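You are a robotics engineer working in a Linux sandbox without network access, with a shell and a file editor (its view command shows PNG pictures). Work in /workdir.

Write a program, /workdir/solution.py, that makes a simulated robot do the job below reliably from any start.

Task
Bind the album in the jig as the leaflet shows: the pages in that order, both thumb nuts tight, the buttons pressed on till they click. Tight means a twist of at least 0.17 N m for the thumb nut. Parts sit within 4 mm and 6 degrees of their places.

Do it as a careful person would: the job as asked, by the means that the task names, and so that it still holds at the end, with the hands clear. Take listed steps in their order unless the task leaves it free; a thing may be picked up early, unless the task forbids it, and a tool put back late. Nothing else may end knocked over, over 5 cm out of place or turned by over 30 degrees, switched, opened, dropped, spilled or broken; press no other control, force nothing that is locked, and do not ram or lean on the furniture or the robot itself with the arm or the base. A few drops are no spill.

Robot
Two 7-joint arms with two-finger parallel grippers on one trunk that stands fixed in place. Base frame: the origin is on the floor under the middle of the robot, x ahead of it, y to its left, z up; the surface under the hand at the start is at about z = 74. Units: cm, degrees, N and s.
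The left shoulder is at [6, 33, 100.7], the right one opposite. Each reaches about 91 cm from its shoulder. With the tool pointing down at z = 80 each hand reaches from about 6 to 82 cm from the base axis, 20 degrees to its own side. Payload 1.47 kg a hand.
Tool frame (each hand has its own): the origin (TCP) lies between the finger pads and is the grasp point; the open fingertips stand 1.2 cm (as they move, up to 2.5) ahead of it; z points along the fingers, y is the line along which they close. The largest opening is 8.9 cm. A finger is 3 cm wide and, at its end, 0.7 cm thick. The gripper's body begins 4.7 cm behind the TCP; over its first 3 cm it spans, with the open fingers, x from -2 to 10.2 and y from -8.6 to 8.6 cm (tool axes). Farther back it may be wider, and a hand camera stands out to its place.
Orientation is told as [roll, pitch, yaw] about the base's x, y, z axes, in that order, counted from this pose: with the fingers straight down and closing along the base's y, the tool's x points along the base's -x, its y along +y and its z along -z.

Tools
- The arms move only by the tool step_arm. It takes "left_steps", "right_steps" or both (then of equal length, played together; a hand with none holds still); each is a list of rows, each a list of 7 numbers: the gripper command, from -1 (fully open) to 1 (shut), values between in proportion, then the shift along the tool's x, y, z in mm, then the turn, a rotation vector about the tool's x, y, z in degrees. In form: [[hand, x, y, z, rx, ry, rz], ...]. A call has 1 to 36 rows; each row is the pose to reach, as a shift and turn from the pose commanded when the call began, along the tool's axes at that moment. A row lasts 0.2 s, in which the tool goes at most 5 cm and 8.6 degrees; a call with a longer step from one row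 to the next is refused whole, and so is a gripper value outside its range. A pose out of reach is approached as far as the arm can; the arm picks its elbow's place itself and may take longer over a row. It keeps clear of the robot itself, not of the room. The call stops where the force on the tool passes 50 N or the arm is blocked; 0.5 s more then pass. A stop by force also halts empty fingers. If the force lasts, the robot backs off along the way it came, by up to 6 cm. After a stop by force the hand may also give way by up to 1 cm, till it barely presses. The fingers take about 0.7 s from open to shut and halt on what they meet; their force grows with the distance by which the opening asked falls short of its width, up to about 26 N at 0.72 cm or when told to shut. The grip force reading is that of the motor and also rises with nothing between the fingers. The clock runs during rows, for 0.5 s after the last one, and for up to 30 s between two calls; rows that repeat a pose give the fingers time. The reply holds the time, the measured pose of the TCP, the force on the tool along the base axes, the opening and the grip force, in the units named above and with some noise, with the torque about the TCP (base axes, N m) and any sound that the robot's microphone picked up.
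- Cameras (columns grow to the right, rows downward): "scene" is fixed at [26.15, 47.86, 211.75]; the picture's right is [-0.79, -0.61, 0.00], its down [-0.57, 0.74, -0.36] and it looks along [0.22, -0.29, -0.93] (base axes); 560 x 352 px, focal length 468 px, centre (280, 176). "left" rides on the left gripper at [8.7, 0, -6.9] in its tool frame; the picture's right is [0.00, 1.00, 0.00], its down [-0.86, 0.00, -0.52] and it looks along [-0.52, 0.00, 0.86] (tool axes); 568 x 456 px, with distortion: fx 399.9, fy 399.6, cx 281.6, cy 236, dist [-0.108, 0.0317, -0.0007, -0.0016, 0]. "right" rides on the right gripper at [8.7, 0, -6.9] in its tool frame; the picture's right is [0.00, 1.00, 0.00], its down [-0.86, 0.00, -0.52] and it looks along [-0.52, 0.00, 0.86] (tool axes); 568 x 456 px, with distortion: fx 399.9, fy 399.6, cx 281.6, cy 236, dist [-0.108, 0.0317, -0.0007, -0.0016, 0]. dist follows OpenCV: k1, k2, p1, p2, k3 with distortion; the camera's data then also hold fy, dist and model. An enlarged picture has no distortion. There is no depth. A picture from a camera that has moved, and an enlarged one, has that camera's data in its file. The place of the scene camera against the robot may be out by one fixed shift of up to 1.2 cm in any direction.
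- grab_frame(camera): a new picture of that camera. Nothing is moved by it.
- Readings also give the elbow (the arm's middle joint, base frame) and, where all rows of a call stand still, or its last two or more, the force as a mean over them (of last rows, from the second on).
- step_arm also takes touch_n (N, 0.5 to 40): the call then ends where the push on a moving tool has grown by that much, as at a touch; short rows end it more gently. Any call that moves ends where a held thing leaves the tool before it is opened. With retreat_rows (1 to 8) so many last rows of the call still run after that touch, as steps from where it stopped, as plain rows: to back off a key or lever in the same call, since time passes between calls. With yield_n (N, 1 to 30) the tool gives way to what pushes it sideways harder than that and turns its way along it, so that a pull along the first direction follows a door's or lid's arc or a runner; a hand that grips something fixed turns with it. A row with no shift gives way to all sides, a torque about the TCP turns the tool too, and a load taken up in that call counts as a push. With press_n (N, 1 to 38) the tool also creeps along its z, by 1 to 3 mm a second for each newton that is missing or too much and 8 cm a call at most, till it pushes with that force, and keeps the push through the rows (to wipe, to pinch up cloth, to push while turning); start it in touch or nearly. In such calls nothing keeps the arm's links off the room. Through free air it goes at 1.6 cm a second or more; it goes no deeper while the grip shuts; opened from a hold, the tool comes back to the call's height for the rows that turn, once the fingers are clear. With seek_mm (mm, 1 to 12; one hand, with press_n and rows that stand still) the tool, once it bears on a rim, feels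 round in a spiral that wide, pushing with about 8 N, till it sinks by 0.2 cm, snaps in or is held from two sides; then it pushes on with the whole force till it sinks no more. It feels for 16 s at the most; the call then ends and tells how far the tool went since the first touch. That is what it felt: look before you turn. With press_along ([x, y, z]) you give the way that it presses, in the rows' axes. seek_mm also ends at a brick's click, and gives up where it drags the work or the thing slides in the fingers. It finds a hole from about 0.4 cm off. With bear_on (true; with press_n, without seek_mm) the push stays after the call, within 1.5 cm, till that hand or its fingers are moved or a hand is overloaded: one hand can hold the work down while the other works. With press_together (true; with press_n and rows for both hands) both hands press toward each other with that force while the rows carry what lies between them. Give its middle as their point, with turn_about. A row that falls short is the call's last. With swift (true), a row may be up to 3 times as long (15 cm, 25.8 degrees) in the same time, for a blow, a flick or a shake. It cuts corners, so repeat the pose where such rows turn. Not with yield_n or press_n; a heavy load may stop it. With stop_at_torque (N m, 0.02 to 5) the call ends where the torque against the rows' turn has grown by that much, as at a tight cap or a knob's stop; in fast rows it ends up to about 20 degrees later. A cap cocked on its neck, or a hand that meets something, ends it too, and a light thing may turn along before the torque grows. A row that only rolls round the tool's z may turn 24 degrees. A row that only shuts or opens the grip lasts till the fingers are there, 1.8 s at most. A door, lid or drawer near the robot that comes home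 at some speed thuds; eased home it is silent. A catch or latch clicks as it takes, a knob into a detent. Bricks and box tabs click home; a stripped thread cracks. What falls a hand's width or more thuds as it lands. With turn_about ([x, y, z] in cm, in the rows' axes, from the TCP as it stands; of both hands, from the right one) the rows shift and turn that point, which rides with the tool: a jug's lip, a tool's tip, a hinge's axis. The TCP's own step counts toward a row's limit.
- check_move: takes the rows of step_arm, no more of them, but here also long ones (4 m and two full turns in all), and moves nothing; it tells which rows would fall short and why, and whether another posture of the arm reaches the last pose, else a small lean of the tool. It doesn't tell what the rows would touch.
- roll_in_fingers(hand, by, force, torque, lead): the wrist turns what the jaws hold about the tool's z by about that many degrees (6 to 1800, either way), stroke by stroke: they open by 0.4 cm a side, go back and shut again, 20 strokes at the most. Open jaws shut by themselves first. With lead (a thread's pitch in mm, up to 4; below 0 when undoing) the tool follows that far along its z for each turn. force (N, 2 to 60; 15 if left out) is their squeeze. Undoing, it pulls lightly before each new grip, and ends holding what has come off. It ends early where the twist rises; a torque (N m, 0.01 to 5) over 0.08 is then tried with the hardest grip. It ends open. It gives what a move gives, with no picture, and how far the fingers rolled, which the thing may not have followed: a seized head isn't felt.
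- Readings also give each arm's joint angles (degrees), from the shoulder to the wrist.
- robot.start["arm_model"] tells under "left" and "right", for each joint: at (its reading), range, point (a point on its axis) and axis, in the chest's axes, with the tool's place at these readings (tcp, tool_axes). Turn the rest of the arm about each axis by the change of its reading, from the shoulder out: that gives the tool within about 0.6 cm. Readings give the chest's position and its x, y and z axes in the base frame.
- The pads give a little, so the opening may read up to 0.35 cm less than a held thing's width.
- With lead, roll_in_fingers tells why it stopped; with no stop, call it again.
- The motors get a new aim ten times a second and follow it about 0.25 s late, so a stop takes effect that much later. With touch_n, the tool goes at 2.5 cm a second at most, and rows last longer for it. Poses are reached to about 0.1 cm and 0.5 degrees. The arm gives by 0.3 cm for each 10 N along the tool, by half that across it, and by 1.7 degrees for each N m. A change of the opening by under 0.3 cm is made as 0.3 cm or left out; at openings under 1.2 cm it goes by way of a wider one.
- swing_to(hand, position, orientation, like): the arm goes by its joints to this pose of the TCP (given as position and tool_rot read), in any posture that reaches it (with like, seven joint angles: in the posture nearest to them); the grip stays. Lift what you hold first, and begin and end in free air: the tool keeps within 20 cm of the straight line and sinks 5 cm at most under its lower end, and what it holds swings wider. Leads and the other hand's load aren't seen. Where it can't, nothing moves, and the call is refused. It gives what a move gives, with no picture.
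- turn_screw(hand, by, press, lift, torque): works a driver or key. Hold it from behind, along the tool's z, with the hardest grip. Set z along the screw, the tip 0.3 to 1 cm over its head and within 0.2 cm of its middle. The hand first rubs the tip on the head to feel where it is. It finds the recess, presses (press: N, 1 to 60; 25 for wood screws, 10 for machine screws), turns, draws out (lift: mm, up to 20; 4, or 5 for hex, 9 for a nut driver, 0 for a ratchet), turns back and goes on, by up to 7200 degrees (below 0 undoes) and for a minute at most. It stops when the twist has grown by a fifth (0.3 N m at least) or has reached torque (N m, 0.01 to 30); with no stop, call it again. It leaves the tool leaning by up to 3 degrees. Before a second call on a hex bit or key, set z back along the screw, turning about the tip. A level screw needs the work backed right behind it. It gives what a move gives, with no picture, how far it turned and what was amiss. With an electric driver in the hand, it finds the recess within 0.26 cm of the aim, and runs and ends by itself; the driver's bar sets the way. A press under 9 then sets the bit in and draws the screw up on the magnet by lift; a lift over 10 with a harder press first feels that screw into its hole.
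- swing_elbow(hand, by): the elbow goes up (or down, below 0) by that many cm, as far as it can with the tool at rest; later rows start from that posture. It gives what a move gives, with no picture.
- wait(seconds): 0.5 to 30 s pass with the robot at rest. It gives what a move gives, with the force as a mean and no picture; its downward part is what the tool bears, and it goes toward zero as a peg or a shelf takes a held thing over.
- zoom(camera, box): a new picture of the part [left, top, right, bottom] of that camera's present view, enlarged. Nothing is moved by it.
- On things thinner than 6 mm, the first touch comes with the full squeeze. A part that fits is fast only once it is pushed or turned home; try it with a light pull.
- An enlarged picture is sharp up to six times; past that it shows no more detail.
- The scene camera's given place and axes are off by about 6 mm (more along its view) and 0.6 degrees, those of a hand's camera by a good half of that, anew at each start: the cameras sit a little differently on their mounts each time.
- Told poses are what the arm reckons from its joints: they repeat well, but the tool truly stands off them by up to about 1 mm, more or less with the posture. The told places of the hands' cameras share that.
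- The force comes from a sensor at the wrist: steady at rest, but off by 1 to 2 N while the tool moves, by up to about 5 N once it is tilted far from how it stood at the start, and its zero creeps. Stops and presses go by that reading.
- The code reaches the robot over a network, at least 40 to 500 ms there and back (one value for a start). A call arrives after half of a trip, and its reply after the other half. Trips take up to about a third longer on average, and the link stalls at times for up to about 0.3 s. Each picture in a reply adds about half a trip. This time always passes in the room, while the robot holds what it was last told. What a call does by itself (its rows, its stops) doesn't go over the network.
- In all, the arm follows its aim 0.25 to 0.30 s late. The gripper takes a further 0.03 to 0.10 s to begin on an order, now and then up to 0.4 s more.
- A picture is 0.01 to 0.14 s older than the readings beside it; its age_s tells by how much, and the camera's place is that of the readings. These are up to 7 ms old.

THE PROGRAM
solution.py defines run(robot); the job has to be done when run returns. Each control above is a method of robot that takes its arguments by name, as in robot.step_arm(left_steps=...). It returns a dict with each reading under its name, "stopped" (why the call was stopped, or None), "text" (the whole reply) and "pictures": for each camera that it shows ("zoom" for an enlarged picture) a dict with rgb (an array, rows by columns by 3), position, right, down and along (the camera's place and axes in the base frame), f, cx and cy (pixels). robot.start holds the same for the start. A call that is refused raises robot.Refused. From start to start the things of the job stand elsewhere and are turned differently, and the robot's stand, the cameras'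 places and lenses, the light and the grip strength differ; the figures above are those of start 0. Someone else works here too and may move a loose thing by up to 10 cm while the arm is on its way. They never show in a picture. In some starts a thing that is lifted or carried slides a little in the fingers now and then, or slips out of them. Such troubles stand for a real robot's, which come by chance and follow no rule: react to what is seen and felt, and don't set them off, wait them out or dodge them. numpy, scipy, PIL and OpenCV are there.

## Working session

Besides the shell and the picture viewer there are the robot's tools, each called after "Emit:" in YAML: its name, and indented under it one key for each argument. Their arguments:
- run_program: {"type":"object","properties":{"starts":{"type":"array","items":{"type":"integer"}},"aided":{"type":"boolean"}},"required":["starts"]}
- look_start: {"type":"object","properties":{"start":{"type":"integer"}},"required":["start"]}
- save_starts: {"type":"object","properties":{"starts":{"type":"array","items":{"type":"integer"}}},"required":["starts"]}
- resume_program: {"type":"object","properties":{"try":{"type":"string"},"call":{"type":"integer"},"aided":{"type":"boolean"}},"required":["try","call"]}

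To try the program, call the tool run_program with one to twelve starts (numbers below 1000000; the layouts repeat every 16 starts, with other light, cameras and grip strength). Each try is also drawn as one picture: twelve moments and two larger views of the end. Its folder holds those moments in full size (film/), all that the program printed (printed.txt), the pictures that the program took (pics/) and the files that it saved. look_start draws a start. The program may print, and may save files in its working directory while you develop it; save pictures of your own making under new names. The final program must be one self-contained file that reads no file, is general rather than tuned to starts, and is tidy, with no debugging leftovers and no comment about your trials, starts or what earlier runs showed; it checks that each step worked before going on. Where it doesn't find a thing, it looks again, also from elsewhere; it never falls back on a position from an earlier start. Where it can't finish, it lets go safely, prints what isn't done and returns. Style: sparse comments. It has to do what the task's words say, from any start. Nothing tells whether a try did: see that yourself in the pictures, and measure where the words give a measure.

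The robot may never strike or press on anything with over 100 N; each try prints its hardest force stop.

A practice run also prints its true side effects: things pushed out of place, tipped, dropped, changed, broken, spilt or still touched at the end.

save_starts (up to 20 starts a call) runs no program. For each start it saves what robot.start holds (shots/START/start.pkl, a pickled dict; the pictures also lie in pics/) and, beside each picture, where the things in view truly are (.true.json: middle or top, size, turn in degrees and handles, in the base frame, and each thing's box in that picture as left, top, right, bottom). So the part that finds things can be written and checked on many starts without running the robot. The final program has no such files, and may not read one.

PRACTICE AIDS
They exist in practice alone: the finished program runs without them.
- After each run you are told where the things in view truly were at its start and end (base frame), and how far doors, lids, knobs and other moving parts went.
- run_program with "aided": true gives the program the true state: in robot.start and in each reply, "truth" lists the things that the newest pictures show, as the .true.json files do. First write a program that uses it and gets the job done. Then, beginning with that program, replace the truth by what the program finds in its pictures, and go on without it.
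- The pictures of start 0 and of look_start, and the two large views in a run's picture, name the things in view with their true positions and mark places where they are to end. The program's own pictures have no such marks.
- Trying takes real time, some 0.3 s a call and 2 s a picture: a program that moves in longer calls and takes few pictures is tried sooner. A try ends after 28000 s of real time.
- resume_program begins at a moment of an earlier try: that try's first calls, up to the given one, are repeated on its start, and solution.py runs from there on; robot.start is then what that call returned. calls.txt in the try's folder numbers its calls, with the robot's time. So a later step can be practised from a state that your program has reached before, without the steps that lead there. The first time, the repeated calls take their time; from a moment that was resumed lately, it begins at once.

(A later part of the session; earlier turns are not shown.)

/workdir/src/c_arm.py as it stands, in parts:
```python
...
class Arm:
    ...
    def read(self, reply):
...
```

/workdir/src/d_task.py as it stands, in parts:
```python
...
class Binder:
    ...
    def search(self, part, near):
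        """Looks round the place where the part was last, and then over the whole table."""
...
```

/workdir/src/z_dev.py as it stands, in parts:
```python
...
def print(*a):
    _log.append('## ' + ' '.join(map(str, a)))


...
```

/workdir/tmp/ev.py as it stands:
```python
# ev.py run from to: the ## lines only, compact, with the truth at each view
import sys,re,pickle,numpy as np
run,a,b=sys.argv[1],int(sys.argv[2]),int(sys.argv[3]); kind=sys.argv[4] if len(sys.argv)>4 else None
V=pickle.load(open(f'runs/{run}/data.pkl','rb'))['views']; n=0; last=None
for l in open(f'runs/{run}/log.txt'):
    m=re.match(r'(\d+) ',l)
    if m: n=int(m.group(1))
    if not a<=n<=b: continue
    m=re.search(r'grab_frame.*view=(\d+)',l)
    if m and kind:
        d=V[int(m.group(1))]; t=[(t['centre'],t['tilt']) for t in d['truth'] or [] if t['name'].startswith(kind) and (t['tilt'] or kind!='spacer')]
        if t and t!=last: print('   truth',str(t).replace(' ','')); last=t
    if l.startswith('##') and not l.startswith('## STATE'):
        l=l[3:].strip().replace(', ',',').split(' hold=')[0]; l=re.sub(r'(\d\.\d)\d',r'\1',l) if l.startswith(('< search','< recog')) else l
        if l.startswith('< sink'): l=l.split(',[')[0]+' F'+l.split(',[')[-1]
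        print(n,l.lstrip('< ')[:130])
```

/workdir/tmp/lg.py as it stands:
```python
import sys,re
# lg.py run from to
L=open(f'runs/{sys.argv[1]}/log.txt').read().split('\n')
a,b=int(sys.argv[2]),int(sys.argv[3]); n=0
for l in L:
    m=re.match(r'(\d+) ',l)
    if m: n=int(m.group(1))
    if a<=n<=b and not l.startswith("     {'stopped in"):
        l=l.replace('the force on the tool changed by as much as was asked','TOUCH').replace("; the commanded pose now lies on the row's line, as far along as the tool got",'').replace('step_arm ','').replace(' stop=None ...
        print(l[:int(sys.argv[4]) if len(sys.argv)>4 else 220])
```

Emit:
run_program:
  starts: [112,113,114,115,116,117,118,119,120,121,122,123]
  aided: true

```text
start 112: the program ran to its end; ended at 1303 s after 506 calls; force stops 0; side effects: none; picture: runs/033_start112/film.png
truly, at the start (base frame, cm): binding jig middle [63.3, 12.7, 74.7], turned -4.0 degrees; brown back cover middle [66.0, 47.2, 77.8], turned -90.0 degrees; spacer strip middle [54.4, 32.8, 75.5], turned 0.0 degrees; yellow album page middle [55.4, -17.8, 75.1], turned -90.0 degrees; spacer strip middle [60.2, 32.8, 75.5], turned 0.0 degrees; teal album page middle [55.4, 47.2, 75.1], turned -90.0 degrees; spacer strip middle [66.0, 32.8, 75.5], turned 0.0 degrees; red album page middle [76.6, 47.2, 75.1], turned -90.0 degrees; spacer strip middle [71.8, 32.8, 75.5], turned 0.0 degrees; blue album page middle [76.6, -17.8, 75.1], turned -90.0 degrees; spacer strip middle [77.6, 32.8, 75.5], turned 0.0 degrees; purple front cover middle [66.0, -17.8, 75.1], turned -90.0 degrees; thumb nut middle [55.3, -6.9, 75.2], turned -176.0 degrees; thumb nut middle [73.5, -7.2, 75.2], turned 88.0 degrees; pink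 snap button middle [72.0, -3.5, 75.6], turned 90.0 degrees; green snap button middle [67.0, -3.5, 75.6], turned 90.0 degrees
truly, at the end (base frame, cm): binding jig middle [63.3, 12.7, 74.7], turned -4.0 degrees; brown back cover middle [63.4, 12.7, 78.0], turned -5.0 degrees; spacer strip middle [54.4, 32.8, 75.5], turned 0.0 degrees; yellow album page middle [63.4, 12.7, 76.3], turned -4.0 degrees; spacer strip middle [57.6, 13.2, 78.3], turned 176.0 degrees; teal album page middle [63.4, 12.7, 77.2], turned -4.0 degrees; red album page middle [63.4, 12.7, 78.2], turned -4.0 degrees; blue album page middle [78.0, -17.6, 75.1], turned -90.0 degrees; purple front cover middle [66.7, -17.8, 75.1], turned -90.0 degrees; thumb nut middle [56.0, -7.0, 75.2], turned -175.0 degrees; thumb nut middle [74.2, -7.1, 75.2], turned 89.0 degrees; pink snap button middle [72.7, -3.4, 75.6], turned 91.0 degrees; green snap button middle [67.6, -3.5, 75.6], turned 91.0 degrees; orange snap button middle [77.6, -3.4, 75.6], turned 91.0 degrees; yellow t-shirt middle [62.3, -39.0, 77.2], its own corners (two of the hem, then the upper outer ends) [[54.4, -39.5, 74.1], [61.6, -38.7, 74.1], [67.3, -48.9, 74.1], [56.8, -31.4, 74.1]], the middle of its top edge [70.7, -41.3, 74.5], 21% lying open; spacer tray middle [66.0, 41.0, 74.6], turned -90.0 degrees
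calls 506 real 2590 s | sim 1303.1 2yellow:play@89 6red:play@156 7spacer:play@186 7spacer:take@197 7spacer:fit_part@211 8blue:take@249 8blue:take@259 8blue:plan_grasp@261 8blue:plan_grasp@263 8blue:search@318 8blue:plan_grasp@323 8blue:plan_grasp@325 8blue:search@380 8blue:plan_grasp@385 8blue:plan_grasp@387 8blue:search@442 8blue:plan_grasp@447 8blue:plan_grasp@449 8blue:search@504 8blue:install@504 ## Stopped: the blue page could not be fitted. Not fitted: blue page, spacer strip, purple front cover, thumb nut, thumb nut, orange button, green button, pink button.

start 113: the program ran to its end; ended at 1449 s after 566 calls; force stops 0; side effects: none; picture: runs/033_start113/film.png
truly, at the start (base frame, cm): binding jig middle [58.6, 0.8, 74.7], turned -5.0 degrees; brown back cover middle [66.0, 37.2, 77.8], turned -90.0 degrees; spacer strip middle [54.4, 22.8, 75.5], turned 0.0 degrees; yellow album page middle [54.3, -28.7, 75.1], turned -87.0 degrees; spacer strip middle [60.2, 22.8, 75.5], turned 0.0 degrees; teal album page middle [55.4, 37.2, 75.1], turned -90.0 degrees; spacer strip middle [66.0, 22.8, 75.5], turned 0.0 degrees; red album page middle [76.6, 37.2, 75.1], turned -90.0 degrees; spacer strip middle [71.8, 22.8, 75.5], turned 0.0 degrees; blue album page middle [75.5, -27.7, 75.1], turned -87.0 degrees; spacer strip middle [77.6, 22.8, 75.5], turned 0.0 degrees; purple front cover middle [64.9, -28.2, 75.1], turned -87.0 degrees; thumb nut middle [56.3, -17.5, 75.2], turned -176.0 degrees; thumb nut middle [61.3, -16.8, 75.2], turned 47.0 degrees; pink snap button middle [70.2, -13.7, 75.6], turned 93.0 degrees; green snap button middle [65.2, -13.9, 75.6], turned 93.0 degrees
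truly, at the end (base frame, cm): binding jig middle [58.6, 0.8, 74.7], turned -5.0 degrees; brown back cover middle [58.5, 0.8, 78.0], turned -5.0 degrees; yellow album page middle [58.6, 0.8, 76.3], turned -5.0 degrees; teal album page middle [58.5, 0.7, 77.3], turned -5.0 degrees; red album page middle [58.5, 0.7, 78.2], turned -5.0 degrees; blue album page middle [58.5, 0.7, 79.2], turned -5.0 degrees; purple front cover middle [58.5, 0.7, 80.2], turned -5.0 degrees; thumb nut middle [52.9, 4.3, 80.7], turned 120.0 degrees; thumb nut middle [52.4, -1.7, 80.7], turned -2.0 degrees; pink snap button middle [63.3, 3.3, 80.5], turned 155.0 degrees; green snap button middle [63.0, 0.3, 80.5], turned 132.0 degrees; orange snap button middle [62.7, -2.7, 80.5], turned -163.0 degrees; yellow t-shirt middle [62.3, -49.1, 77.2], its own corners (two of the hem, then the upper outer ends) [[54.4, -49.5, 74.1], [61.6, -48.7, 74.1], [67.2, -58.9, 74.1], [56.8, -41.4, 74.1]], the middle of its top edge [70.7, -51.4, 74.5], 21% lying open; spacer tray middle [66.0, 31.0, 74.6], turned -90.0 degrees; album tray middle [64.6, -23.4, 74.6], turned -87.0 degrees; orange napkin middle [64.5, 60.0, 76.6], its own corners [[62.0, 66.9, 75.8], [49.6, 55.6, 74.0], [74.4, 54.9, 79.3], [73.3, 62.8, 74.0]], 29% lying open
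calls 566 real 3379 s | sim 1449.2 4teal:play@130 12thumb:approach@311 12thumb:play@323 13orange:play@378 14green:play@406 14green:fit_part@431 14green:fit_part@463 15pink:play@498 15pink:take@517 15pink:take@532 15pink:take@541

start 114: the program ran to its end; ended at 1709 s after 526 calls; force stops 0; side effects: none; picture: runs/033_start114/film.png
truly, at the start (base frame, cm): binding jig middle [57.2, -0.8, 74.7], turned -87.0 degrees; brown back cover middle [66.0, 32.2, 77.8], turned -90.0 degrees; spacer strip middle [54.4, 17.8, 75.5], turned 0.0 degrees; yellow album page middle [54.4, -34.1, 75.1], turned -92.0 degrees; spacer strip middle [60.2, 17.8, 75.5], turned 0.0 degrees; teal album page middle [55.4, 32.2, 75.1], turned -90.0 degrees; spacer strip middle [66.0, 17.8, 75.5], turned 0.0 degrees; red album page middle [76.6, 32.2, 75.1], turned -90.0 degrees; spacer strip middle [71.8, 17.8, 75.5], turned 0.0 degrees; blue album page middle [75.6, -34.8, 75.1], turned -92.0 degrees; spacer strip middle [77.6, 17.8, 75.5], turned 0.0 degrees; purple front cover middle [65.0, -34.4, 75.1], turned -92.0 degrees; thumb nut middle [54.2, -14.2, 74.6], turned -144.0 degrees; thumb nut middle [71.6, -13.8, 74.6], turned 178.0 degrees; pink snap button middle [71.5, -20.3, 75.6], turned 88.0 degrees; green snap button middle [66.5, -20.2, 75.6], turned 88.0 degrees
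truly, at the end (base frame, cm): binding jig middle [57.2, -0.8, 74.7], turned -87.0 degrees; brown back cover middle [57.3, -0.8, 78.0], turned -87.0 degrees; spacer strip middle [57.0, 5.1, 79.3], turned -87.0 degrees; yellow album page middle [57.3, -0.8, 76.4], turned -87.0 degrees; spacer strip middle [57.0, 5.1, 78.4], turned 93.0 degrees; teal album page middle [57.3, -0.8, 77.3], turned -87.0 degrees; spacer strip middle [57.0, 5.1, 77.4], turned 94.0 degrees; red album page middle [57.3, -0.8, 78.2], turned -87.0 degrees; spacer strip middle [57.1, 5.1, 76.5], turned 93.0 degrees; blue album page middle [57.3, -0.8, 79.2], turned -87.0 degrees; spacer strip middle [57.0, 5.0, 75.5], turned 93.0 degrees; purple front cover middle [57.3, -0.8, 80.2], turned -87.0 degrees; thumb nut middle [60.0, 5.3, 80.7], turned 146.0 degrees; thumb nut middle [54.0, 5.0, 80.7], turned -159.0 degrees; pink snap button middle [72.0, -20.2, 75.6], turned 88.0 degrees; green snap button middle [67.0, -20.0, 75.6], turned 88.0 degrees
calls 526 real 3701 s | sim 1709.2 11thumb:play@279 11thumb:fit_part@312 12thumb:fit_part@344 12thumb:play@346 12thumb:fit_part@371 13orange:play@417 13orange:take@425 13orange:take@434 13orange:take@442 13orange:take@450 13orange:take@458 13orange:take@466 13orange:take@474 13orange:take@482 13orange:take@490 13orange:take@498 13orange:take@507 13orange:take@515 13orange:take@523 13orange:install@523 ## Stopped: the orange button could not be fitted. Not fitted: orange button, green button, pink button.

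start 115: the program ran to its end; ended at 1667 s after 659 calls; force stops 0; side effects: none; picture: runs/033_start115/film.png
truly, at the start (base frame, cm): binding jig middle [65.1, 8.3, 74.7], turned 84.0 degrees; brown back cover middle [61.0, 42.2, 77.8], turned -90.0 degrees; spacer strip middle [49.4, 27.8, 75.5], turned 0.0 degrees; yellow album page middle [50.4, -22.8, 75.1], turned -90.0 degrees; spacer strip middle [55.2, 27.8, 75.5], turned 0.0 degrees; teal album page middle [50.4, 42.2, 75.1], turned -90.0 degrees; spacer strip middle [61.0, 27.8, 75.5], turned 0.0 degrees; red album page middle [71.6, 42.2, 75.1], turned -90.0 degrees; spacer strip middle [66.8, 27.8, 75.5], turned 0.0 degrees; blue album page middle [71.6, -22.8, 75.1], turned -90.0 degrees; spacer strip middle [72.6, 27.8, 75.5], turned 0.0 degrees; purple front cover middle [61.0, -22.8, 75.1], turned -90.0 degrees; thumb nut middle [52.2, -6.1, 75.2], turned -139.0 degrees; thumb nut middle [57.3, -8.9, 75.2], turned 28.0 degrees; pink snap button middle [67.0, -8.5, 75.6], turned 90.0 degrees; green snap button middle [62.0, -8.5, 75.6], turned 90.0 degrees
truly, at the end (base frame, cm): binding jig middle [65.1, 8.3, 74.7], turned 84.0 degrees; brown back cover middle [65.1, 8.3, 78.0], turned 84.0 degrees; spacer strip middle [64.5, 2.5, 78.4], turned 84.0 degrees; yellow album page middle [65.1, 8.3, 76.4], turned 84.0 degrees; spacer strip middle [64.4, 2.4, 79.3], turned 83.0 degrees; teal album page middle [65.1, 8.3, 77.3], turned 84.0 degrees; spacer strip middle [64.5, 2.4, 77.4], turned 84.0 degrees; red album page middle [65.1, 8.3, 78.2], turned 84.0 degrees; spacer strip middle [64.5, 2.4, 75.5], turned 84.0 degrees; blue album page middle [65.1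, 8.3, 79.2], turned 83.0 degrees; spacer strip middle [64.5, 2.4, 76.5], turned 84.0 degrees; purple front cover middle [65.1, 8.3, 80.2], turned 83.0 degrees; thumb nut middle [61.5, 2.8, 80.7], turned 78.0 degrees; thumb nut middle [67.4, 2.2, 80.7], turned -7.0 degrees; pink snap button middle [62.8, -3.8, 74.4], turned -3.0 degrees; green snap button middle [65.6, 12.8, 80.5], turned 112.0 degrees
calls 659 real 3702 s | sim 1666.5 8blue:fit_part@204 10purple:fit_part@259 12thumb:play@320 12thumb:fit_part@347 13orange:fit_part@398 15pink:fit_part@452 15pink:play@454 15pink:take@468 15pink:take@485 15pink:take@502 15pink:take@519 15pink:take@536 15pink:take@553 15pink:take@570 15pink:take@587 15pink:take@604 15pink:take@621 15pink:take@638 15pink:take@655 15pink:install@655 ## Stopped: the pink button could not be fitted. Not fitted: pink button.

start 116: the program ran to its end; ended at 1718 s after 691 calls; force stops 0; side effects: none; picture: runs/033_start116/film.png
truly, at the start (base frame, cm): binding jig middle [59.0, 8.5, 74.7], turned -90.0 degrees; brown back cover middle [61.0, 42.2, 77.8], turned -90.0 degrees; spacer strip middle [49.4, 27.8, 75.5], turned 0.0 degrees; yellow album page middle [50.4, -22.8, 75.1], turned -90.0 degrees; spacer strip middle [55.2, 27.8, 75.5], turned 0.0 degrees; teal album page middle [50.4, 42.2, 75.1], turned -90.0 degrees; spacer strip middle [61.0, 27.8, 75.5], turned 0.0 degrees; red album page middle [71.6, 42.2, 75.1], turned -90.0 degrees; spacer strip middle [66.8, 27.8, 75.5], turned 0.0 degrees; blue album page middle [71.6, -22.8, 75.1], turned -90.0 degrees; spacer strip middle [72.6, 27.8, 75.5], turned 0.0 degrees; purple front cover middle [61.0, -22.8, 75.1], turned -90.0 degrees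; thumb nut middle [52.1, -9.4, 75.2], turned 135.0 degrees; thumb nut middle [57.6, -4.0, 74.9], turned -180.0 degrees; pink snap button middle [67.0, -8.5, 75.6], turned 90.0 degrees; green snap button middle [62.0, -8.5, 75.6], turned 90.0 degrees
truly, at the end (base frame, cm): binding jig middle [59.0, 8.5, 74.7], turned -90.0 degrees; brown back cover middle [59.0, 8.6, 78.0], turned -90.0 degrees; spacer strip middle [59.1, 14.5, 78.4], turned -90.0 degrees; yellow album page middle [59.0, 8.6, 76.3], turned -91.0 degrees; spacer strip middle [59.1, 14.4, 79.3], turned 89.0 degrees; teal album page middle [58.9, 8.6, 77.3], turned -91.0 degrees; spacer strip middle [59.1, 14.5, 77.4], turned -90.0 degrees; red album page middle [59.0, 8.5, 78.2], turned -91.0 degrees; spacer strip middle [59.1, 14.5, 75.5], turned 89.0 degrees; blue album page middle [59.0, 8.5, 79.2], turned -91.0 degrees; spacer strip middle [59.1, 14.5, 76.5], turned 89.0 degrees; purple front cover middle [58.9, 8.6, 80.2], turned -91.0 degrees; thumb nut middle [56.0, 14.5, 80.7], turned -20.0 degrees; thumb nut middle [62.0, 14.5, 80.7], turned -130.0 degrees; pink snap button middle [61.9, 4.1, 80.5], turned -29.0 degrees; green snap button middle [58.9, 4.1, 80.5], turned 120.0 degrees
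calls 691 real 3902 s | sim 1718.0 2yellow:play@88 4teal:play@146 5spacer:play@177 5spacer:fit_part@186 7spacer:play@240 7spacer:take@249 7spacer:take@257 7spacer:take@269 7spacer:take@279 7spacer:take@287 7spacer:fit_part@297 10purple:play@371 11thumb:play@405 11thumb:approach@428 11thumb:approach@436 11thumb:approach@447 11thumb:fit_part@484 12thumb:fit_part@516 13orange:play@567 13orange:look_at_load@583 15pink:play@634 15pink:fit_part@666

start 117: the program ran to its end; ended at 1320 s after 489 calls; force stops 0; side effects: none; picture: runs/033_start117/film.png
truly, at the start (base frame, cm): binding jig middle [59.0, 3.5, 74.7], turned -90.0 degrees; brown back cover middle [61.0, 37.2, 77.8], turned -90.0 degrees; spacer strip middle [49.4, 22.8, 75.5], turned 0.0 degrees; yellow album page middle [48.2, -28.1, 75.1], turned -93.0 degrees; spacer strip middle [55.2, 22.8, 75.5], turned 0.0 degrees; teal album page middle [50.4, 37.2, 75.1], turned -90.0 degrees; spacer strip middle [61.0, 22.8, 75.5], turned 0.0 degrees; red album page middle [71.6, 37.2, 75.1], turned -90.0 degrees; spacer strip middle [66.8, 22.8, 75.5], turned 0.0 degrees; blue album page middle [69.4, -29.3, 75.1], turned -93.0 degrees; spacer strip middle [72.6, 22.8, 75.5], turned 0.0 degrees; purple front cover middle [58.8, -28.7, 75.1], turned -93.0 degrees; thumb nut middle [65.1, -10.4, 74.9], turned 148.0 degrees; thumb nut middle [55.9, -9.8, 74.9], turned -81.0 degrees; pink snap button middle [65.6, -14.8, 75.6], turned 87.0 degrees; green snap button middle [60.6, -14.5, 75.6], turned 87.0 degrees
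truly, at the end (base frame, cm): binding jig middle [59.0, 3.5, 74.7], turned -90.0 degrees; brown back cover middle [59.0, 3.5, 78.0], turned 89.0 degrees; spacer strip middle [59.0, -2.4, 79.3], turned -91.0 degrees; yellow album page middle [59.0, 3.5, 76.3], turned 89.0 degrees; spacer strip middle [58.9, -2.4, 78.4], turned 89.0 degrees; teal album page middle [59.0, 3.5, 77.3], turned 89.0 degrees; spacer strip middle [58.9, -2.4, 77.4], turned 89.0 degrees; red album page middle [59.0, 3.5, 78.2], turned 89.0 degrees; spacer strip middle [58.9, -2.4, 75.5], turned 89.0 degrees; blue album page middle [58.9, 3.4, 79.2], turned 89.0 degrees; spacer strip middle [58.9, -2.4, 76.5], turned 89.0 degrees; purple front cover middle [59.0, 3.5, 80.2], turned 89.0 degrees; thumb nut middle [61.9, -2.4, 80.7], turned -77.0 degrees; thumb nut middle [55.9, -2.4, 80.7], turned -29.0 degrees; pink snap button middle [56.1, 8.0, 80.5], turned 71.0 degrees; green snap button middle [59.1, 8.0, 80.5], turned 93.0 degrees
calls 489 real 3170 s | sim 1319.7 11thumb:fit_part@268 11thumb:play@270 11thumb:fit_part@283 12thumb:fit_part@316 12thumb:play@318 13orange:play@368 14green:play@405 14green:approach@419 14green:approach@430 14green:fit_part@450

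start 118: the program ran to its end; ended at 2103 s after 823 calls; force stops 0; side effects: none; picture: runs/033_start118/film.png
truly, at the start (base frame, cm): binding jig middle [64.6, 9.0, 74.7], turned 167.0 degrees; brown back cover middle [61.0, 42.2, 77.8], turned -90.0 degrees; spacer strip middle [49.4, 27.8, 75.5], turned 0.0 degrees; yellow album page middle [50.4, -22.8, 75.1], turned -90.0 degrees; spacer strip middle [55.2, 27.8, 75.5], turned 0.0 degrees; teal album page middle [50.4, 42.2, 75.1], turned -90.0 degrees; spacer strip middle [61.0, 27.8, 75.5], turned 0.0 degrees; red album page middle [71.6, 42.2, 75.1], turned -90.0 degrees; spacer strip middle [66.8, 27.8, 75.5], turned 0.0 degrees; blue album page middle [71.6, -22.8, 75.1], turned -90.0 degrees; spacer strip middle [72.6, 27.8, 75.5], turned 0.0 degrees; purple front cover middle [61.0, -22.8, 75.1], turned -90.0 degrees; thumb nut middle [55.1, -12.8, 75.2], turned 167.0 degrees; thumb nut middle [50.1, -4.0, 74.9], turned -155.0 degrees; pink snap button middle [67.0, -8.5, 75.6], turned 90.0 degrees; green snap button middle [62.0, -8.5, 75.6], turned 90.0 degrees
truly, at the end (base frame, cm): 
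calls 823 real 4438 s | sim 2103.0 0brown:play@53 3spacer:play@122 3spacer:fit_part@131 4teal:play@177 5spacer:play@206 5spacer:pass_tips@230 8blue:fit_part@319 10purple:fit_part@379 11thumb:play@418 12thumb:fit_part@445 13orange:fit_part@493 14green:play@528 14green:take@538 15pink:fit_part@576 15pink:play@578 15pink:tip_over@601 15pink:tip_over@622 15pink:tip_over@643 15pink:tip_over@661 15pink:tip_over@682 15pink:tip_over@702 15pink:tip_over@720 15pink:tip_over@741 15pink:tip_over@761 15pink:tip_over@779 15pink:tip_over@800 15pink:tip_over@820 15pink:install@820 ## Stopped: the pink button could not be fitted. Not fitted: pink button.

start 119: the program ran to its end; ended at 1225 s after 491 calls; force stops 0; side effects: none; picture: runs/033_start119/film.png
truly, at the start (base frame, cm): binding jig middle [59.0, 8.5, 74.7], turned -90.0 degrees; brown back cover middle [60.6, 42.1, 77.8], turned -90.0 degrees; spacer strip middle [49.1, 27.6, 75.5], turned 0.0 degrees; yellow album page middle [50.4, -22.8, 75.1], turned -90.0 degrees; spacer strip middle [54.9, 27.7, 75.5], turned 0.0 degrees; teal album page middle [50.0, 42.0, 75.1], turned -90.0 degrees; spacer strip middle [60.7, 27.7, 75.5], turned 0.0 degrees; red album page middle [71.2, 42.2, 75.1], turned -90.0 degrees; spacer strip middle [66.5, 27.7, 75.5], turned 0.0 degrees; blue album page middle [71.6, -22.8, 75.1], turned -90.0 degrees; spacer strip middle [72.3, 27.8, 75.5], turned 0.0 degrees; purple front cover middle [61.0, -22.8, 75.1], turned -90.0 degrees; thumb nut middle [49.5, -8.5, 75.2], turned 90.0 degrees; thumb nut middle [55.5, -8.5, 75.2], turned 90.0 degrees; pink snap button middle [67.0, -8.5, 75.6], turned 90.0 degrees; green snap button middle [62.0, -8.5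, 75.6], turned 90.0 degrees
truly, at the end (base frame, cm): binding jig middle [59.0, 8.5, 74.7], turned -90.0 degrees; brown back cover middle [58.9, 8.6, 78.0], turned 90.0 degrees; spacer strip middle [58.9, 2.7, 79.3], turned 90.0 degrees; yellow album page middle [58.9, 8.6, 76.4], turned 90.0 degrees; teal album page middle [59.0, 8.7, 77.3], turned 90.0 degrees; spacer strip middle [59.0, 2.8, 77.4], turned 90.0 degrees; red album page middle [58.9, 8.6, 78.2], turned 90.0 degrees; blue album page middle [58.8, 8.6, 79.2], turned 91.0 degrees; spacer strip middle [58.9, 2.7, 76.5], turned 90.0 degrees; purple front cover middle [58.8, 8.6, 80.2], turned 91.0 degrees; thumb nut middle [55.9, 2.7, 80.7], turned 21.0 degrees; thumb nut middle [61.9, 2.7, 80.7], turned 21.0 degrees; pink snap button middle [55.8, 13.0, 80.5], turned -155.0 degrees; green snap button middle [58.8, 13.1, 80.5], turned 134.0 degrees; orange snap button middle [61.8, 13.1, 80.5], turned -177.0 degrees; yellow t-shirt middle [57.3, -44.0, 77.2], its own corners (two of the hem, then the upper outer ends) [[49.4, -44.5, 74.1], [56.6, -43.7, 74.1], [62.3, -53.9, 74.1], [51.8, -36.4, 74.1]], the middle of its top edge [65.7, -46.3, 74.5], 21% lying open
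calls 491 real 3074 s | sim 1224.8 11thumb:play@271 12thumb:play@307 13orange:fit_part@352 13orange:play@354 13orange:arrive@375 13orange:arrive@393 13orange:arrive@394 14green:play@423 15pink:play@453

start 120: the program ran to its end; ended at 1534 s after 564 calls; force stops 0; side effects: none; picture: runs/033_start120/film.png
truly, at the start (base frame, cm): binding jig middle [52.3, 7.1, 74.7], turned 150.0 degrees; brown back cover middle [61.0, 42.2, 77.8], turned -90.0 degrees; spacer strip middle [49.4, 27.8, 75.5], turned 0.0 degrees; yellow album page middle [50.4, -22.8, 75.1], turned -90.0 degrees; spacer strip middle [55.2, 27.8, 75.5], turned 0.0 degrees; teal album page middle [50.4, 42.2, 75.1], turned -90.0 degrees; spacer strip middle [61.0, 27.8, 75.5], turned 0.0 degrees; red album page middle [71.6, 42.2, 75.1], turned -90.0 degrees; spacer strip middle [66.8, 27.8, 75.5], turned 0.0 degrees; blue album page middle [71.6, -22.8, 75.1], turned -90.0 degrees; spacer strip middle [72.6, 27.8, 75.5], turned 0.0 degrees; purple front cover middle [61.0, -22.8, 75.1], turned -90.0 degrees; thumb nut middle [49.5, -8.5, 75.2], turned 90.0 degrees; thumb nut middle [53.8, -9.5, 75.2], turned 84.0 degrees; pink snap button middle [67.0, -8.5, 75.6], turned 90.0 degrees; green snap button middle [62.0, -8.5, 75.6], turned 90.0 degrees
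truly, at the end (base frame, cm): binding jig middle [52.3, 7.1, 74.7], turned 150.0 degrees; brown back cover middle [52.2, 7.2, 78.0], turned -30.0 degrees; spacer strip middle [47.1, 10.2, 78.4], turned 150.0 degrees; yellow album page middle [52.2, 7.2, 76.3], turned -30.0 degrees; spacer strip middle [47.1, 10.2, 79.3], turned 150.0 degrees; teal album page middle [52.3, 7.2, 77.3], turned -30.0 degrees; spacer strip middle [47.1, 10.2, 77.4], turned 150.0 degrees; red album page middle [52.3, 7.3, 78.2], turned -30.0 degrees; spacer strip middle [47.1, 10.2, 75.5], turned 150.0 degrees; blue album page middle [52.3, 7.2, 79.2], turned -30.0 degrees; spacer strip middle [47.2, 10.2, 76.5], turned 149.0 degrees; purple front cover middle [52.2, 7.3, 80.2], turned -30.0 degrees; thumb nut middle [48.6, 12.7, 80.7], turned 86.0 degrees; thumb nut middle [45.6, 7.5, 80.7], turned 95.0 degrees; pink snap button middle [57.6, 7.6, 80.5], turned 168.0 degrees; green snap button middle [56.1, 5.0, 80.5], turned 132.0 degrees
calls 564 real 3652 s | sim 1533.8 0brown:fit_part@50 4teal:fit_part@142 6red:fit_part@200 11thumb:play@317 13orange:play@388 14green:play@420 15pink:approach@448 15pink:approach@457 15pink:approach@468 15pink:search@523 15pink:fit_part@538 15pink:play@540

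start 121: the program ran to its end; ended at 1418 s after 560 calls; force stops 0; side effects: none; picture: runs/033_start121/film.png
truly, at the start (base frame, cm): binding jig middle [62.9, 6.3, 74.7], turned 6.0 degrees; brown back cover middle [61.0, 42.2, 77.8], turned -90.0 degrees; spacer strip middle [49.4, 27.8, 75.5], turned 0.0 degrees; yellow album page middle [48.2, -23.6, 75.1], turned -94.0 degrees; spacer strip middle [55.2, 27.8, 75.5], turned 0.0 degrees; teal album page middle [50.4, 42.2, 75.1], turned -90.0 degrees; spacer strip middle [61.0, 27.8, 75.5], turned 0.0 degrees; red album page middle [71.6, 42.2, 75.1], turned -90.0 degrees; spacer strip middle [66.8, 27.8, 75.5], turned 0.0 degrees; blue album page middle [69.4, -24.9, 75.1], turned -94.0 degrees; spacer strip middle [72.6, 27.8, 75.5], turned 0.0 degrees; purple front cover middle [58.8, -24.2, 75.1], turned -94.0 degrees; thumb nut middle [48.2, -9.2, 75.2], turned 86.0 degrees; thumb nut middle [52.1, -13.1, 75.2], turned -112.0 degrees; pink snap button middle [65.7, -10.4, 75.6], turned 86.0 degrees; green snap button middle [60.7, -10.0, 75.6], turned 86.0 degrees
truly, at the end (base frame, cm): binding jig middle [62.9, 6.3, 74.7], turned 6.0 degrees; brown back cover middle [62.8, 6.3, 78.0], turned 5.0 degrees; yellow album page middle [62.8, 6.3, 76.3], turned 6.0 degrees; teal album page middle [62.8, 6.3, 77.3], turned 6.0 degrees; red album page middle [62.8, 6.3, 78.2], turned 6.0 degrees; blue album page middle [62.8, 6.4, 79.2], turned 5.0 degrees; purple front cover middle [62.9, 6.3, 80.2], turned 5.0 degrees; thumb nut middle [56.7, 8.8, 80.7], turned 40.0 degrees; thumb nut middle [57.2, 2.8, 80.7], turned 4.0 degrees; pink snap button middle [67.1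, 9.7, 80.5], turned 44.0 degrees; green snap button middle [67.3, 6.8, 80.5], turned 47.0 degrees; orange snap button middle [67.6, 3.8, 80.5], turned 20.0 degrees; yellow t-shirt middle [57.3, -44.0, 77.2], its own corners (two of the hem, then the upper outer ends) [[49.4, -44.5, 74.1], [56.6, -43.7, 74.1], [62.3, -53.9, 74.1], [51.8, -36.4, 74.1]], the middle of its top edge [65.7, -46.3, 74.5], 21% lying open; spacer tray middle [61.0, 36.0, 74.6], turned -90.0 degrees; album tray middle [59.1, -19.5, 74.6], turned -94.0 degrees; orange napkin middle [59.4, 65.0, 76.6], its own corners [[57.0, 71.9, 75.8], [44.6, 60.6, 74.0], [69.3, 60.0, 79.3], [68.2, 67.8, 74.0]], 29% lying open
calls 560 real 3249 s | sim 1418.2 11thumb:play@269 11thumb:fit_part@303 12thumb:play@337 13orange:fit_part@387 13orange:play@389 15pink:fit_part@439 15pink:play@441 15pink:take@454 15pink:take@470 15pink:take@486 15pink:tip_over@513 15pink:fit_part@541

start 122: the program ran to its end; ended at 766 s after 369 calls; force stops 1, the hardest at 53 N; side effects: none; picture: runs/033_start122/film.png
truly, at the start (base frame, cm): binding jig middle [52.9, 3.3, 74.7], turned 89.0 degrees; brown back cover middle [61.0, 37.2, 77.8], turned -90.0 degrees; spacer strip middle [49.4, 22.8, 75.5], turned 0.0 degrees; yellow album page middle [50.4, -27.8, 75.1], turned -90.0 degrees; spacer strip middle [55.2, 22.8, 75.5], turned 0.0 degrees; teal album page middle [50.4, 37.2, 75.1], turned -90.0 degrees; spacer strip middle [61.0, 22.8, 75.5], turned 0.0 degrees; red album page middle [71.6, 37.2, 75.1], turned -90.0 degrees; spacer strip middle [66.8, 22.8, 75.5], turned 0.0 degrees; blue album page middle [71.6, -27.8, 75.1], turned -90.0 degrees; spacer strip middle [72.6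, 22.8, 75.5], turned 0.0 degrees; purple front cover middle [61.0, -27.8, 75.1], turned -90.0 degrees; thumb nut middle [48.2, -17.7, 75.2], turned -11.0 degrees; thumb nut middle [48.0, -9.1, 74.9], turned -111.0 degrees; pink snap button middle [67.0, -13.5, 75.6], turned 90.0 degrees; green snap button middle [62.0, -13.5, 75.6], turned 90.0 degrees
truly, at the end (base frame, cm): binding jig middle [54.0, 6.2, 74.7], turned 88.0 degrees; brown back cover middle [54.1, 6.2, 78.0], turned 88.0 degrees; spacer strip middle [49.4, 22.8, 75.5], turned 0.0 degrees; yellow album page middle [53.9, 6.2, 76.3], turned 89.0 degrees; spacer strip middle [55.2, 22.8, 75.5], turned 0.0 degrees; teal album page middle [50.4, 37.2, 75.1], turned -90.0 degrees; spacer strip middle [61.0, 22.8, 75.5], turned 0.0 degrees; red album page middle [71.6, 37.2, 75.1], turned -90.0 degrees; blue album page middle [71.6, -27.8, 75.1], turned -90.0 degrees; spacer strip middle [51.1, -4.3, 74.3], turned -92.0 degrees; purple front cover middle [61.0, -27.8, 75.1], turned -90.0 degrees; thumb nut middle [48.2, -17.7, 75.2], turned -11.0 degrees; thumb nut middle [47.9, -9.1, 74.9], turned -113.0 degrees; pink snap button middle [67.0, -13.5, 75.6], turned 90.0 degrees; green snap button middle [62.0, -13.5, 75.6], turned 90.0 degrees; orange snap button middle [72.0, -13.5, 75.6], turned 90.0 degrees
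calls 369 real 1492 s | sim 766.2 1spacer:play@69 1spacer:take@84 1spacer:take@97 1spacer:arrive@108 1spacer:arrive@118 1spacer:arrive@130 1spacer:arrive@131 1spacer:fit_part@141 1spacer:find_album@155 2yellow:play@197 3spacer:play@230 3spacer:take@244 3spacer:take@253 3spacer:take@265 3spacer:take@274 3spacer:take@283 3spacer:take@295 3spacer:take@304 3spacer:take@313 3spacer:take@325 3spacer:take@334 3spacer:take@343 3spacer:take@355 3spacer:take@366 3spacer:install@366 ## Stopped: the spacer strip could not be fitted. Not fitted: spacer strip, teal page, spacer strip, red page, spacer strip, blue page, spacer strip, purple front cover, thumb nut, thumb nut, orange button, green button, pink button.

start 123: the program ran to its end; ended at 1467 s after 544 calls; force stops 0; side effects: none; picture: runs/033_start123/film.png
truly, at the start (base frame, cm): binding jig middle [51.9, 7.7, 74.7], turned -18.0 degrees; brown back cover middle [61.0, 42.2, 77.8], turned -90.0 degrees; spacer strip middle [49.4, 27.8, 75.5], turned 0.0 degrees; yellow album page middle [50.4, -22.8, 75.1], turned -90.0 degrees; spacer strip middle [55.2, 27.8, 75.5], turned 0.0 degrees; teal album page middle [50.4, 42.2, 75.1], turned -90.0 degrees; spacer strip middle [61.0, 27.8, 75.5], turned 0.0 degrees; red album page middle [71.6, 42.2, 75.1], turned -90.0 degrees; spacer strip middle [66.8, 27.8, 75.5], turned 0.0 degrees; blue album page middle [71.6, -22.8, 75.1], turned -90.0 degrees; spacer strip middle [72.6, 27.8, 75.5], turned 0.0 degrees; purple front cover middle [61.0, -22.8, 75.1], turned -90.0 degrees; thumb nut middle [58.2, -10.2, 75.2], turned 69.0 degrees; thumb nut middle [55.2, -4.0, 74.9], turned 12.0 degrees; pink snap button middle [67.0, -8.5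, 75.6], turned 90.0 degrees; green snap button middle [62.0, -8.5, 75.6], turned 90.0 degrees
truly, at the end (base frame, cm): binding jig middle [51.9, 7.7, 74.7], turned -18.0 degrees; brown back cover middle [51.9, 7.7, 78.0], turned -18.0 degrees; teal album page middle [51.9, 7.8, 77.3], turned -18.0 degrees; blue album page middle [51.9, 7.7, 79.2], turned -18.0 degrees; spacer strip middle [46.3, 9.5, 76.5], turned -18.0 degrees; purple front cover middle [51.9, 7.8, 80.2], turned -18.0 degrees; thumb nut middle [45.4, 6.7, 80.7], turned 23.0 degrees; thumb nut middle [47.2, 12.4, 80.7], turned -176.0 degrees; pink snap button middle [57.1, 9.2, 80.5], turned 30.0 degrees; green snap button middle [56.2, 6.4, 80.5], turned -154.0 degrees; orange snap button middle [55.3, 3.5, 80.5], turned 111.0 degrees; yellow t-shirt middle [57.3, -44.0, 77.2], its own corners (two of the hem, then the upper outer ends) [[49.4, -44.5, 74.1], [56.6, -43.7, 74.1], [62.3, -53.9, 74.1], [51.8, -36.4, 74.1]], the middle of its top edge [65.7, -46.3, 74.5], 21% lying open; spacer tray middle [61.0, 36.0, 74.6], turned -90.0 degrees; album tray middle [61.1, -18.0, 74.6], turned -90.0 degrees; orange napkin middle [59.4, 65.0, 76.6], its own corners [[57.0, 71.9, 75.8], [44.6, 60.6, 74.0], [69.3, 60.0, 79.3], [68.2, 67.8, 74.0]], 29% lying open
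calls 544 real 3417 s | sim 1466.6 8blue:play@207 12thumb:fit_part@315 12thumb:play@317 12thumb:fit_part@330 13orange:play@381 13orange:arrive@407 14green:play@437 14green:fit_part@464 15pink:play@498 15pink:fit_part@508
```

```bash
cd /workdir; python3 tmp/ev.py 033_start112 236 266 blue | cut -c1-170; python3 tmp/lg.py 033_start112 238 260 220 | grep "t=" | cut -c1-220; grep "^## < \(calibrate\|feel_table\|find_jig\)" runs/033_start112/log.txt
```

```text
   truth [([76.6,-17.8,75.1],0)]
236 fit v56 spacer q=0.83 d=[-0.0,-0.01,-0.01,-0.32,0.74,0.14]
236 check [0.01,-0.0,-0.01,-0.76,-0.26,0.14]
236 > install (8,blue)
236 search (blue,None,(blue,<76.8 -17.9 74.0 y-89.8 t0.0>))
242 recognise (v57,blue,<76.5 -17.7 74.6 y-89.8 t0.0>,0.9)
245 recognise (v58,blue,<76.5 -17.7 74.6 y-89.8 t0.0>,0.9)
246 sink (0.07,to,0.00 F0.3,0.0,-0.3])
249 !! Amiss  in take:1165 (take)
   truth [([77.3,-17.7,75.1],0)]
251 search (blue,<76.5 -17.7 74.6 y-89.8 t0.0>,(blue,<77.2 -17.7 74.6 y-89.8 t0.0>))
253 recognise (v60,blue,<77.2 -17.7 74.6 y-89.6 t0.0>,0.9)
255 recognise (v61,blue,<77.2 -17.7 74.6 y-89.7 t0.0>,0.9)
256 sink (-0.00,to,0.00 F0.2,0.1,-0.4])
259 !! Amiss  in take:1165 (take)
   truth [([78.0,-17.6,75.1],0)]
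261 search (blue,<77.2 -17.7 74.6 y-89.7 t0.0>,(blue,<78.0 -17.5 74.6 y-89.2 t0.0>))
261 !! Amiss  in plan_grasp:1100 (take)
263 search (blue,<78.0 -17.5 74.6 y-89.2 t0.0>,(blue,<78.0 -17.6 74.6 y-89.2 t0.0>))
263 !! Amiss  in plan_grasp:1100 (take)
238 t=482 swing_to l {'hand': 'left','position': [40.0,38.0,96.02003809537631],'orientation': [0.0,0.0,180.0],'like': [-8.35630593433325,0.0,0.0,110.0,0.0,70.0,-8.35630593433325]} n=0 [40.03,38.03,95.99] [-0.1,-0.1,-179.
239 t=483 l {} n=3 [40.0,38.03,96.07] [0.2,0.1,179.9] w=2.80 F=[-0.3,-0.3,0.3] M=[0.05,-0.05,0.0] J=[-4,-24,-4,142,-2,63,-7]
240 t=486 swing_to r {'hand': 'right','position': [75.77613882236585,-18.572927582407544,90.02003809537631],'orientation': [2.9366124189749283,0.6137078789027398,-89.80267579903267],'like': [11.68062170032338,0.0,0.0,110
241 t=488 r {} n=4 [76.82,-18.41,85.15] [3.3,0.8,-89.8] w=8.85 F=[0.2,0.2,-0.5] M=[-0.02,0.03,0.0] J=[11,61,2,44,-2,72,-78]
243 t=491 r {} n=5 [76.6,-18.28,80.23] [3.3,0.8,-89.8] w=8.43 F=[0.4,0.4,0.0] M=[-0.05,0.06,0.0] J=[11,62,2,49,-2,65,-78]
244 t=492 r {} n=1 [76.6,-18.27,80.24] [3.3,0.8,-89.8] w=8.43 F=[0.6,0.2,0.0] M=[-0.03,0.08,0.01] J=[11,62,2,49,-2,65,-78]
246 t=495 r {'touch_n': 3.0} n=9 [76.54,-18.27,77.1] [3.3,0.8,-89.8] w=8.43 F=[0.3,0.0,-0.3] M=[0.01,0.04,0.0] J=[11,64,2,50,-2,62,-78]
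247 t=496 r {} n=1 [76.66,-18.22,77.43] [3.7,0.8,-89.8] w=5.77 F=[0.0,-0.4,3.5] M=[-0.06,-0.05,0.0] J=[11,64,2,51,-2,62,-77]
248 t=497 r {} n=1 [76.52,-18.22,77.09] [3.0,0.8,-89.8] w=8.37 F=[0.3,0.2,-0.5] M=[-0.03,0.04,0.0] J=[11,65,2,50,-2,62,-78]
249 t=498 r {} n=2 [76.51,-18.24,81.14] [3.0,0.8,-89.8] w=8.37 F=[0.1,-0.1,-0.4] M=[0.02,0.02,0.0] J=[11,62,3,49,-2,67,-78]
250 t=502 r {} n=15 [79.19,-18.15,98.04] [0.1,14.2,-180.0] w=8.88 F=[0.2,0.3,-0.9] M=[-0.04,-0.01,-0.01] J=[16,55,-12,37,7,75,10]
252 t=510 r {} n=15 [76.98,-18.29,86.46] [3.0,0.7,-89.7] w=8.88 F=[0.6,0.1,-0.5] M=[-0.01,0.07,0.01] J=[11,63,3,38,-3,76,-78]
254 t=514 r {'touch_n': 8} n=5 [77.17,-18.15,81.54] [3.1,0.7,-89.8] w=7.08 F=[0.4,0.1,-0.1] M=[-0.01,0.06,0.0] J=[10,65,3,42,-3,70,-77]
256 t=518 r {'touch_n': 3.0} n=13 [77.2,-18.17,77.03] [3.0,0.6,-89.3] w=7.08 F=[0.2,0.1,-0.4] M=[-0.01,0.03,0.0] J=[12,68,0,44,0,65,-79]
257 t=519 r {} n=1 [77.34,-18.11,77.44] [3.5,0.6,-89.3] w=5.71 F=[-0.1,0.4,3.9] M=[-0.08,-0.11,-0.01] J=[12,68,0,44,0,65,-79]
258 t=520 r {} n=1 [77.34,-18.11,77.47] [3.6,0.5,-89.3] w=8.40 F=[0.5,0.1,-0.4] M=[-0.01,0.08,0.0] J=[12,67,0,45,0,64,-79]
259 t=521 r {} n=2 [77.22,-18.17,80.98] [2.9,0.5,-89.3] w=8.37 F=[0.4,0.2,-0.6] M=[-0.03,0.05,0.0] J=[12,66,0,42,0,70,-79]
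260 t=527 r {} n=23 [75.68,-21.7,97.6] [0.5,13.8,120.0] w=8.88 F=[0.4,0.5,-1.1] M=[-0.11,0.04,-0.03] J=[22,58,-26,32,9,88,68]
## < feel_table 74.02
## < calibrate [-0.44, 0.15, 0.61, -0.09, -0.13, -0.02]
## < find_jig <63.41 12.79 74.82 y-4.2 t0.0>
## < calibrate [-0.14, -0.24, -0.29, -0.01, -0.11, 0.04]
```

```bash
cd /workdir && cat > tmp/t43.py <<'E'
import glob,re,numpy as np
for p in sorted(glob.glob('runs/0[23]*/log.txt')):
    L=open(p).read().split('\n'); part=''; table=74
    for i,l in enumerate(L):
        if l.startswith('## < feel_table'): table=float(l.split()[-1].strip('()').split(',')[-1])
        if l.startswith('## > install'): part=l.split(',')[-1].strip(')')
        if l.startswith('## < sink') and ',to,0.00,' in l and part in('yellow','teal','red','blue','purple','brown'):
            a=[x for x in L[max(0,i-3):i] if re.match(r'\d+ t=',x)]; b=[x for x in L[i:i+4] if re.match(r'\d+ t=',x)]
            if not a or not b: continue
            f=lambda x:[eval(v) for v in re.findall(r'(?<= )(\[[-0-9., ]+\])(?= )',x)[-2:]]+[float(re.search(r' w=([0-9.]+)',x).group(1)),eval(re.search(r'F=(\[.*?\])',x).group(1))]
            A,B=f(a[-1]),f(b[0])
            if A[0][0]>72 or abs(B[3][2])>1.5: print(p[5:17],a[-1].split()[0],part,A[0],'tab %.2f'%table,A[1],'dz %.2f dx %.2f'%(B[0][2]-A[0][2],B[0][0]-A[0][0]),B[2],B[3])
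E
python3 tmp/t43.py | tail -70
```

```text
022_start48/ 159 red [76.49, 46.83, 76.99] tab 74.00 [3.0, 1.0, -89.9] dz 0.08 dx 0.00 6.6 [0.3, -0.1, 1.4]
022_start48/ 205 blue [76.53, -18.13, 77.06] tab 74.00 [3.2, 0.7, -89.9] dz 0.37 dx 0.11 5.71 [-0.6, -0.4, 4.0]
022_start48/ 215 blue [77.18, -18.12, 77.02] tab 74.00 [2.9, 0.5, -89.9] dz 0.00 dx -0.01 6.6 [-0.2, -0.2, 0.3]
022_start49/ 176 red [76.62, 36.85, 77.07] tab 74.02 [0.0, 0.1, -90.0] dz 0.02 dx 0.00 6.59 [-0.1, 0.3, 0.3]
022_start49/ 215 blue [75.45, -28.21, 76.99] tab 74.02 [-0.1, 0.0, -87.2] dz 0.01 dx -0.01 6.59 [0.1, 0.2, 0.1]
022_start50/ 88 brown [58.02, -1.15, 77.69] tab 74.03 [4.3, -0.1, -87.5] dz 0.05 dx -0.06 6.59 [1.3, 0.8, 1.8]
022_start50/ 245 red [76.65, 31.79, 77.02] tab 74.03 [-0.2, 0.0, -90.2] dz 0.00 dx 0.01 6.59 [0.1, -0.5, 0.1]
022_start50/ 316 blue [75.63, -35.25, 77.04] tab 74.03 [0.1, 0.0, -91.7] dz 0.04 dx 0.00 6.59 [0.1, 0.1, 0.2]
022_start51/ 252 blue [43.79, 8.2, 76.42] tab 73.99 [-0.2, -0.2, -179.3] dz 0.03 dx 0.02 6.61 [0.4, 0.1, 3.3]
022_start53/ 50 brown [60.95, 36.82, 77.18] tab 73.99 [0.2, 0.1, -90.1] dz 0.03 dx 0.01 6.59 [-1.0, -0.3, 2.3]
022_start54/ 298 purple [44.46, 9.03, 76.66] tab 74.00 [0.2, -0.3, 179.7] dz 0.15 dx 0.01 6.0 [-0.3, -0.1, 2.5]
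022_start57/ 220 blue [69.32, -25.34, 76.96] tab 73.95 [0.3, 0.1, -93.8] dz 0.01 dx 0.07 6.6 [-0.3, -1.0, 2.2]
030_start64/ 156 red [76.47, 46.8, 76.96] tab 73.98 [3.0, 0.5, -89.9] dz 0.07 dx 0.03 6.6 [0.7, 0.0, 2.1]
030_start64/ 197 blue [76.52, -18.27, 77.05] tab 73.98 [2.8, 0.8, -89.9] dz 0.01 dx 0.00 6.6 [-0.2, -0.1, 0.2]
030_start65/ 176 red [76.56, 36.88, 77.06] tab 74.02 [0.1, 0.3, -89.8] dz 0.01 dx -0.01 6.59 [-0.3, 0.3, -0.1]
030_start65/ 227 blue [75.57, -28.27, 77.09] tab 74.02 [0.0, 0.1, -87.2] dz -0.01 dx 0.00 6.59 [0.1, -0.5, 1.2]
030_start66/ 220 red [65.1, 8.04, 79.01] tab 73.99 [-13.0, 4.0, -66.0] dz 0.26 dx 0.10 5.74 [-0.5, -0.5, 3.7]
030_start66/ 233 red [65.73, 8.27, 78.85] tab 73.99 [-12.0, 4.3, -66.0] dz 0.10 dx -0.02 5.7 [-0.1, -0.6, 2.0]
030_start67/ 127 teal [50.46, 41.8, 76.96] tab 74.00 [0.1, 0.0, -89.5] dz 0.10 dx 0.03 6.6 [0.9, 0.1, 2.0]
030_start70/ 116 yellow [43.19, 8.95, 76.52] tab 74.01 [0.0, -0.1, 179.7] dz 0.02 dx 0.01 6.59 [-1.1, 0.3, 2.6]
030_start70/ 324 purple [61.2, -22.02, 77.21] tab 74.01 [0.3, -0.2, -89.7] dz 0.15 dx 0.04 5.99 [0.3, -0.1, 2.1]
030_start73/ 119 yellow [41.61, 7.11, 76.46] tab 73.99 [0.0, -0.2, -177.8] dz 0.02 dx 0.03 6.6 [0.3, 0.1, 1.9]
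030_start78/ 190 red [75.71, 37.86, 77.09] tab 74.02 [0.1, -0.3, -87.5] dz -0.02 dx -0.01 6.6 [-0.4, 0.5, 0.2]
030_start78/ 250 blue [76.61, -28.3, 77.03] tab 74.02 [-0.1, 0.0, -90.2] dz 0.02 dx 0.00 6.6 [-1.0, 0.5, 0.2]
031_start64/ 155 red [76.54, 46.77, 76.99] tab 73.98 [2.9, 0.6, -89.8] dz 0.02 dx -0.01 6.6 [0.4, 0.0, 0.8]
031_start64/ 193 blue [76.51, -18.32, 76.94] tab 73.98 [3.0, 0.7, -89.8] dz 0.07 dx 0.03 6.6 [-0.5, -0.2, 0.7]
031_start65/ 177 red [76.59, 36.86, 76.99] tab 74.02 [0.0, -0.1, -89.7] dz 0.02 dx 0.01 6.59 [-0.4, 0.1, 0.2]
031_start65/ 233 blue [75.49, -28.35, 76.99] tab 74.02 [-0.1, -0.1, -87.0] dz 0.02 dx -0.01 6.59 [-0.1, -0.5, 1.2]
031_start66/ 187 red [76.53, 31.92, 76.99] tab 73.99 [-0.3, 0.0, -89.7] dz 0.03 dx 0.01 6.59 [-0.5, 0.0, -0.6]
031_start66/ 199 red [66.03, 7.85, 79.08] tab 73.99 [-7.2, 1.8, -91.8] dz 0.23 dx 0.13 6.7 [0.3, 0.5, 2.7]
031_start66/ 312 blue [75.59, -35.15, 77.12] tab 73.99 [0.0, 0.0, -91.9] dz 0.00 dx -0.01 6.59 [0.3, -0.1, 1.0]
031_start77/ 287 red [72.08, 42.41, 77.06] tab 74.02 [0.0, 0.0, -92.1] dz 0.02 dx 0.01 6.59 [-0.1, 0.3, -0.6]
031_start81/ 163 red [76.6, 36.84, 77.02] tab 73.99 [0.0, -0.1, -90.4] dz 0.01 dx 0.00 6.61 [-0.2, -0.2, 0.4]
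031_start81/ 208 blue [75.46, -27.96, 77.03] tab 73.99 [0.0, 0.4, -87.5] dz -0.01 dx 0.00 6.61 [0.1, -0.6, 0.1]
031_start89/ 49 brown [61.0, 41.8, 77.21] tab 74.02 [0.0, -0.2, -90.5] dz 0.03 dx 0.01 6.59 [-0.5, -0.4, 3.0]
031_start89/ 395 purple [59.84, -18.51, 77.25] tab 74.02 [0.0, -0.1, -76.9] dz 0.11 dx 0.04 5.99 [-0.5, -0.5, 2.9]
033_start112 152 red [76.49, 46.93, 77.02] tab 74.02 [3.0, 0.6, -89.6] dz 0.04 dx 0.01 6.61 [-0.5, -0.2, 0.9]
033_start112 163 red [74.36, 40.88, 77.4] tab 74.02 [3.1, -0.9, -138.8] dz 0.01 dx 0.01 6.61 [0.0, -0.3, 0.1]
033_start112 246 blue [76.54, -18.27, 77.1] tab 74.02 [3.3, 0.8, -89.8] dz 0.33 dx 0.12 5.77 [0.0, -0.4, 3.5]
033_start112 256 blue [77.2, -18.17, 77.03] tab 74.02 [3.0, 0.6, -89.3] dz 0.41 dx 0.14 5.71 [-0.1, 0.4, 3.9]
033_start113 177 red [76.61, 36.8, 77.02] tab 74.00 [-0.1, 0.4, -90.2] dz 0.00 dx 0.02 6.59 [0.2, -0.5, 0.3]
033_start113 216 blue [75.29, -28.21, 76.99] tab 74.00 [0.0, -0.1, -87.2] dz 0.01 dx 0.00 6.59 [0.1, 0.4, -0.2]
033_start114 165 red [76.58, 31.83, 76.98] tab 73.92 [0.3, 0.0, -90.0] dz 0.01 dx 0.00 6.6 [0.2, 0.1, 0.2]
033_start114 204 blue [75.7, -35.25, 76.95] tab 73.92 [0.3, -0.1, -92.4] dz 0.03 dx 0.03 6.6 [0.2, 0.0, 0.8]
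```

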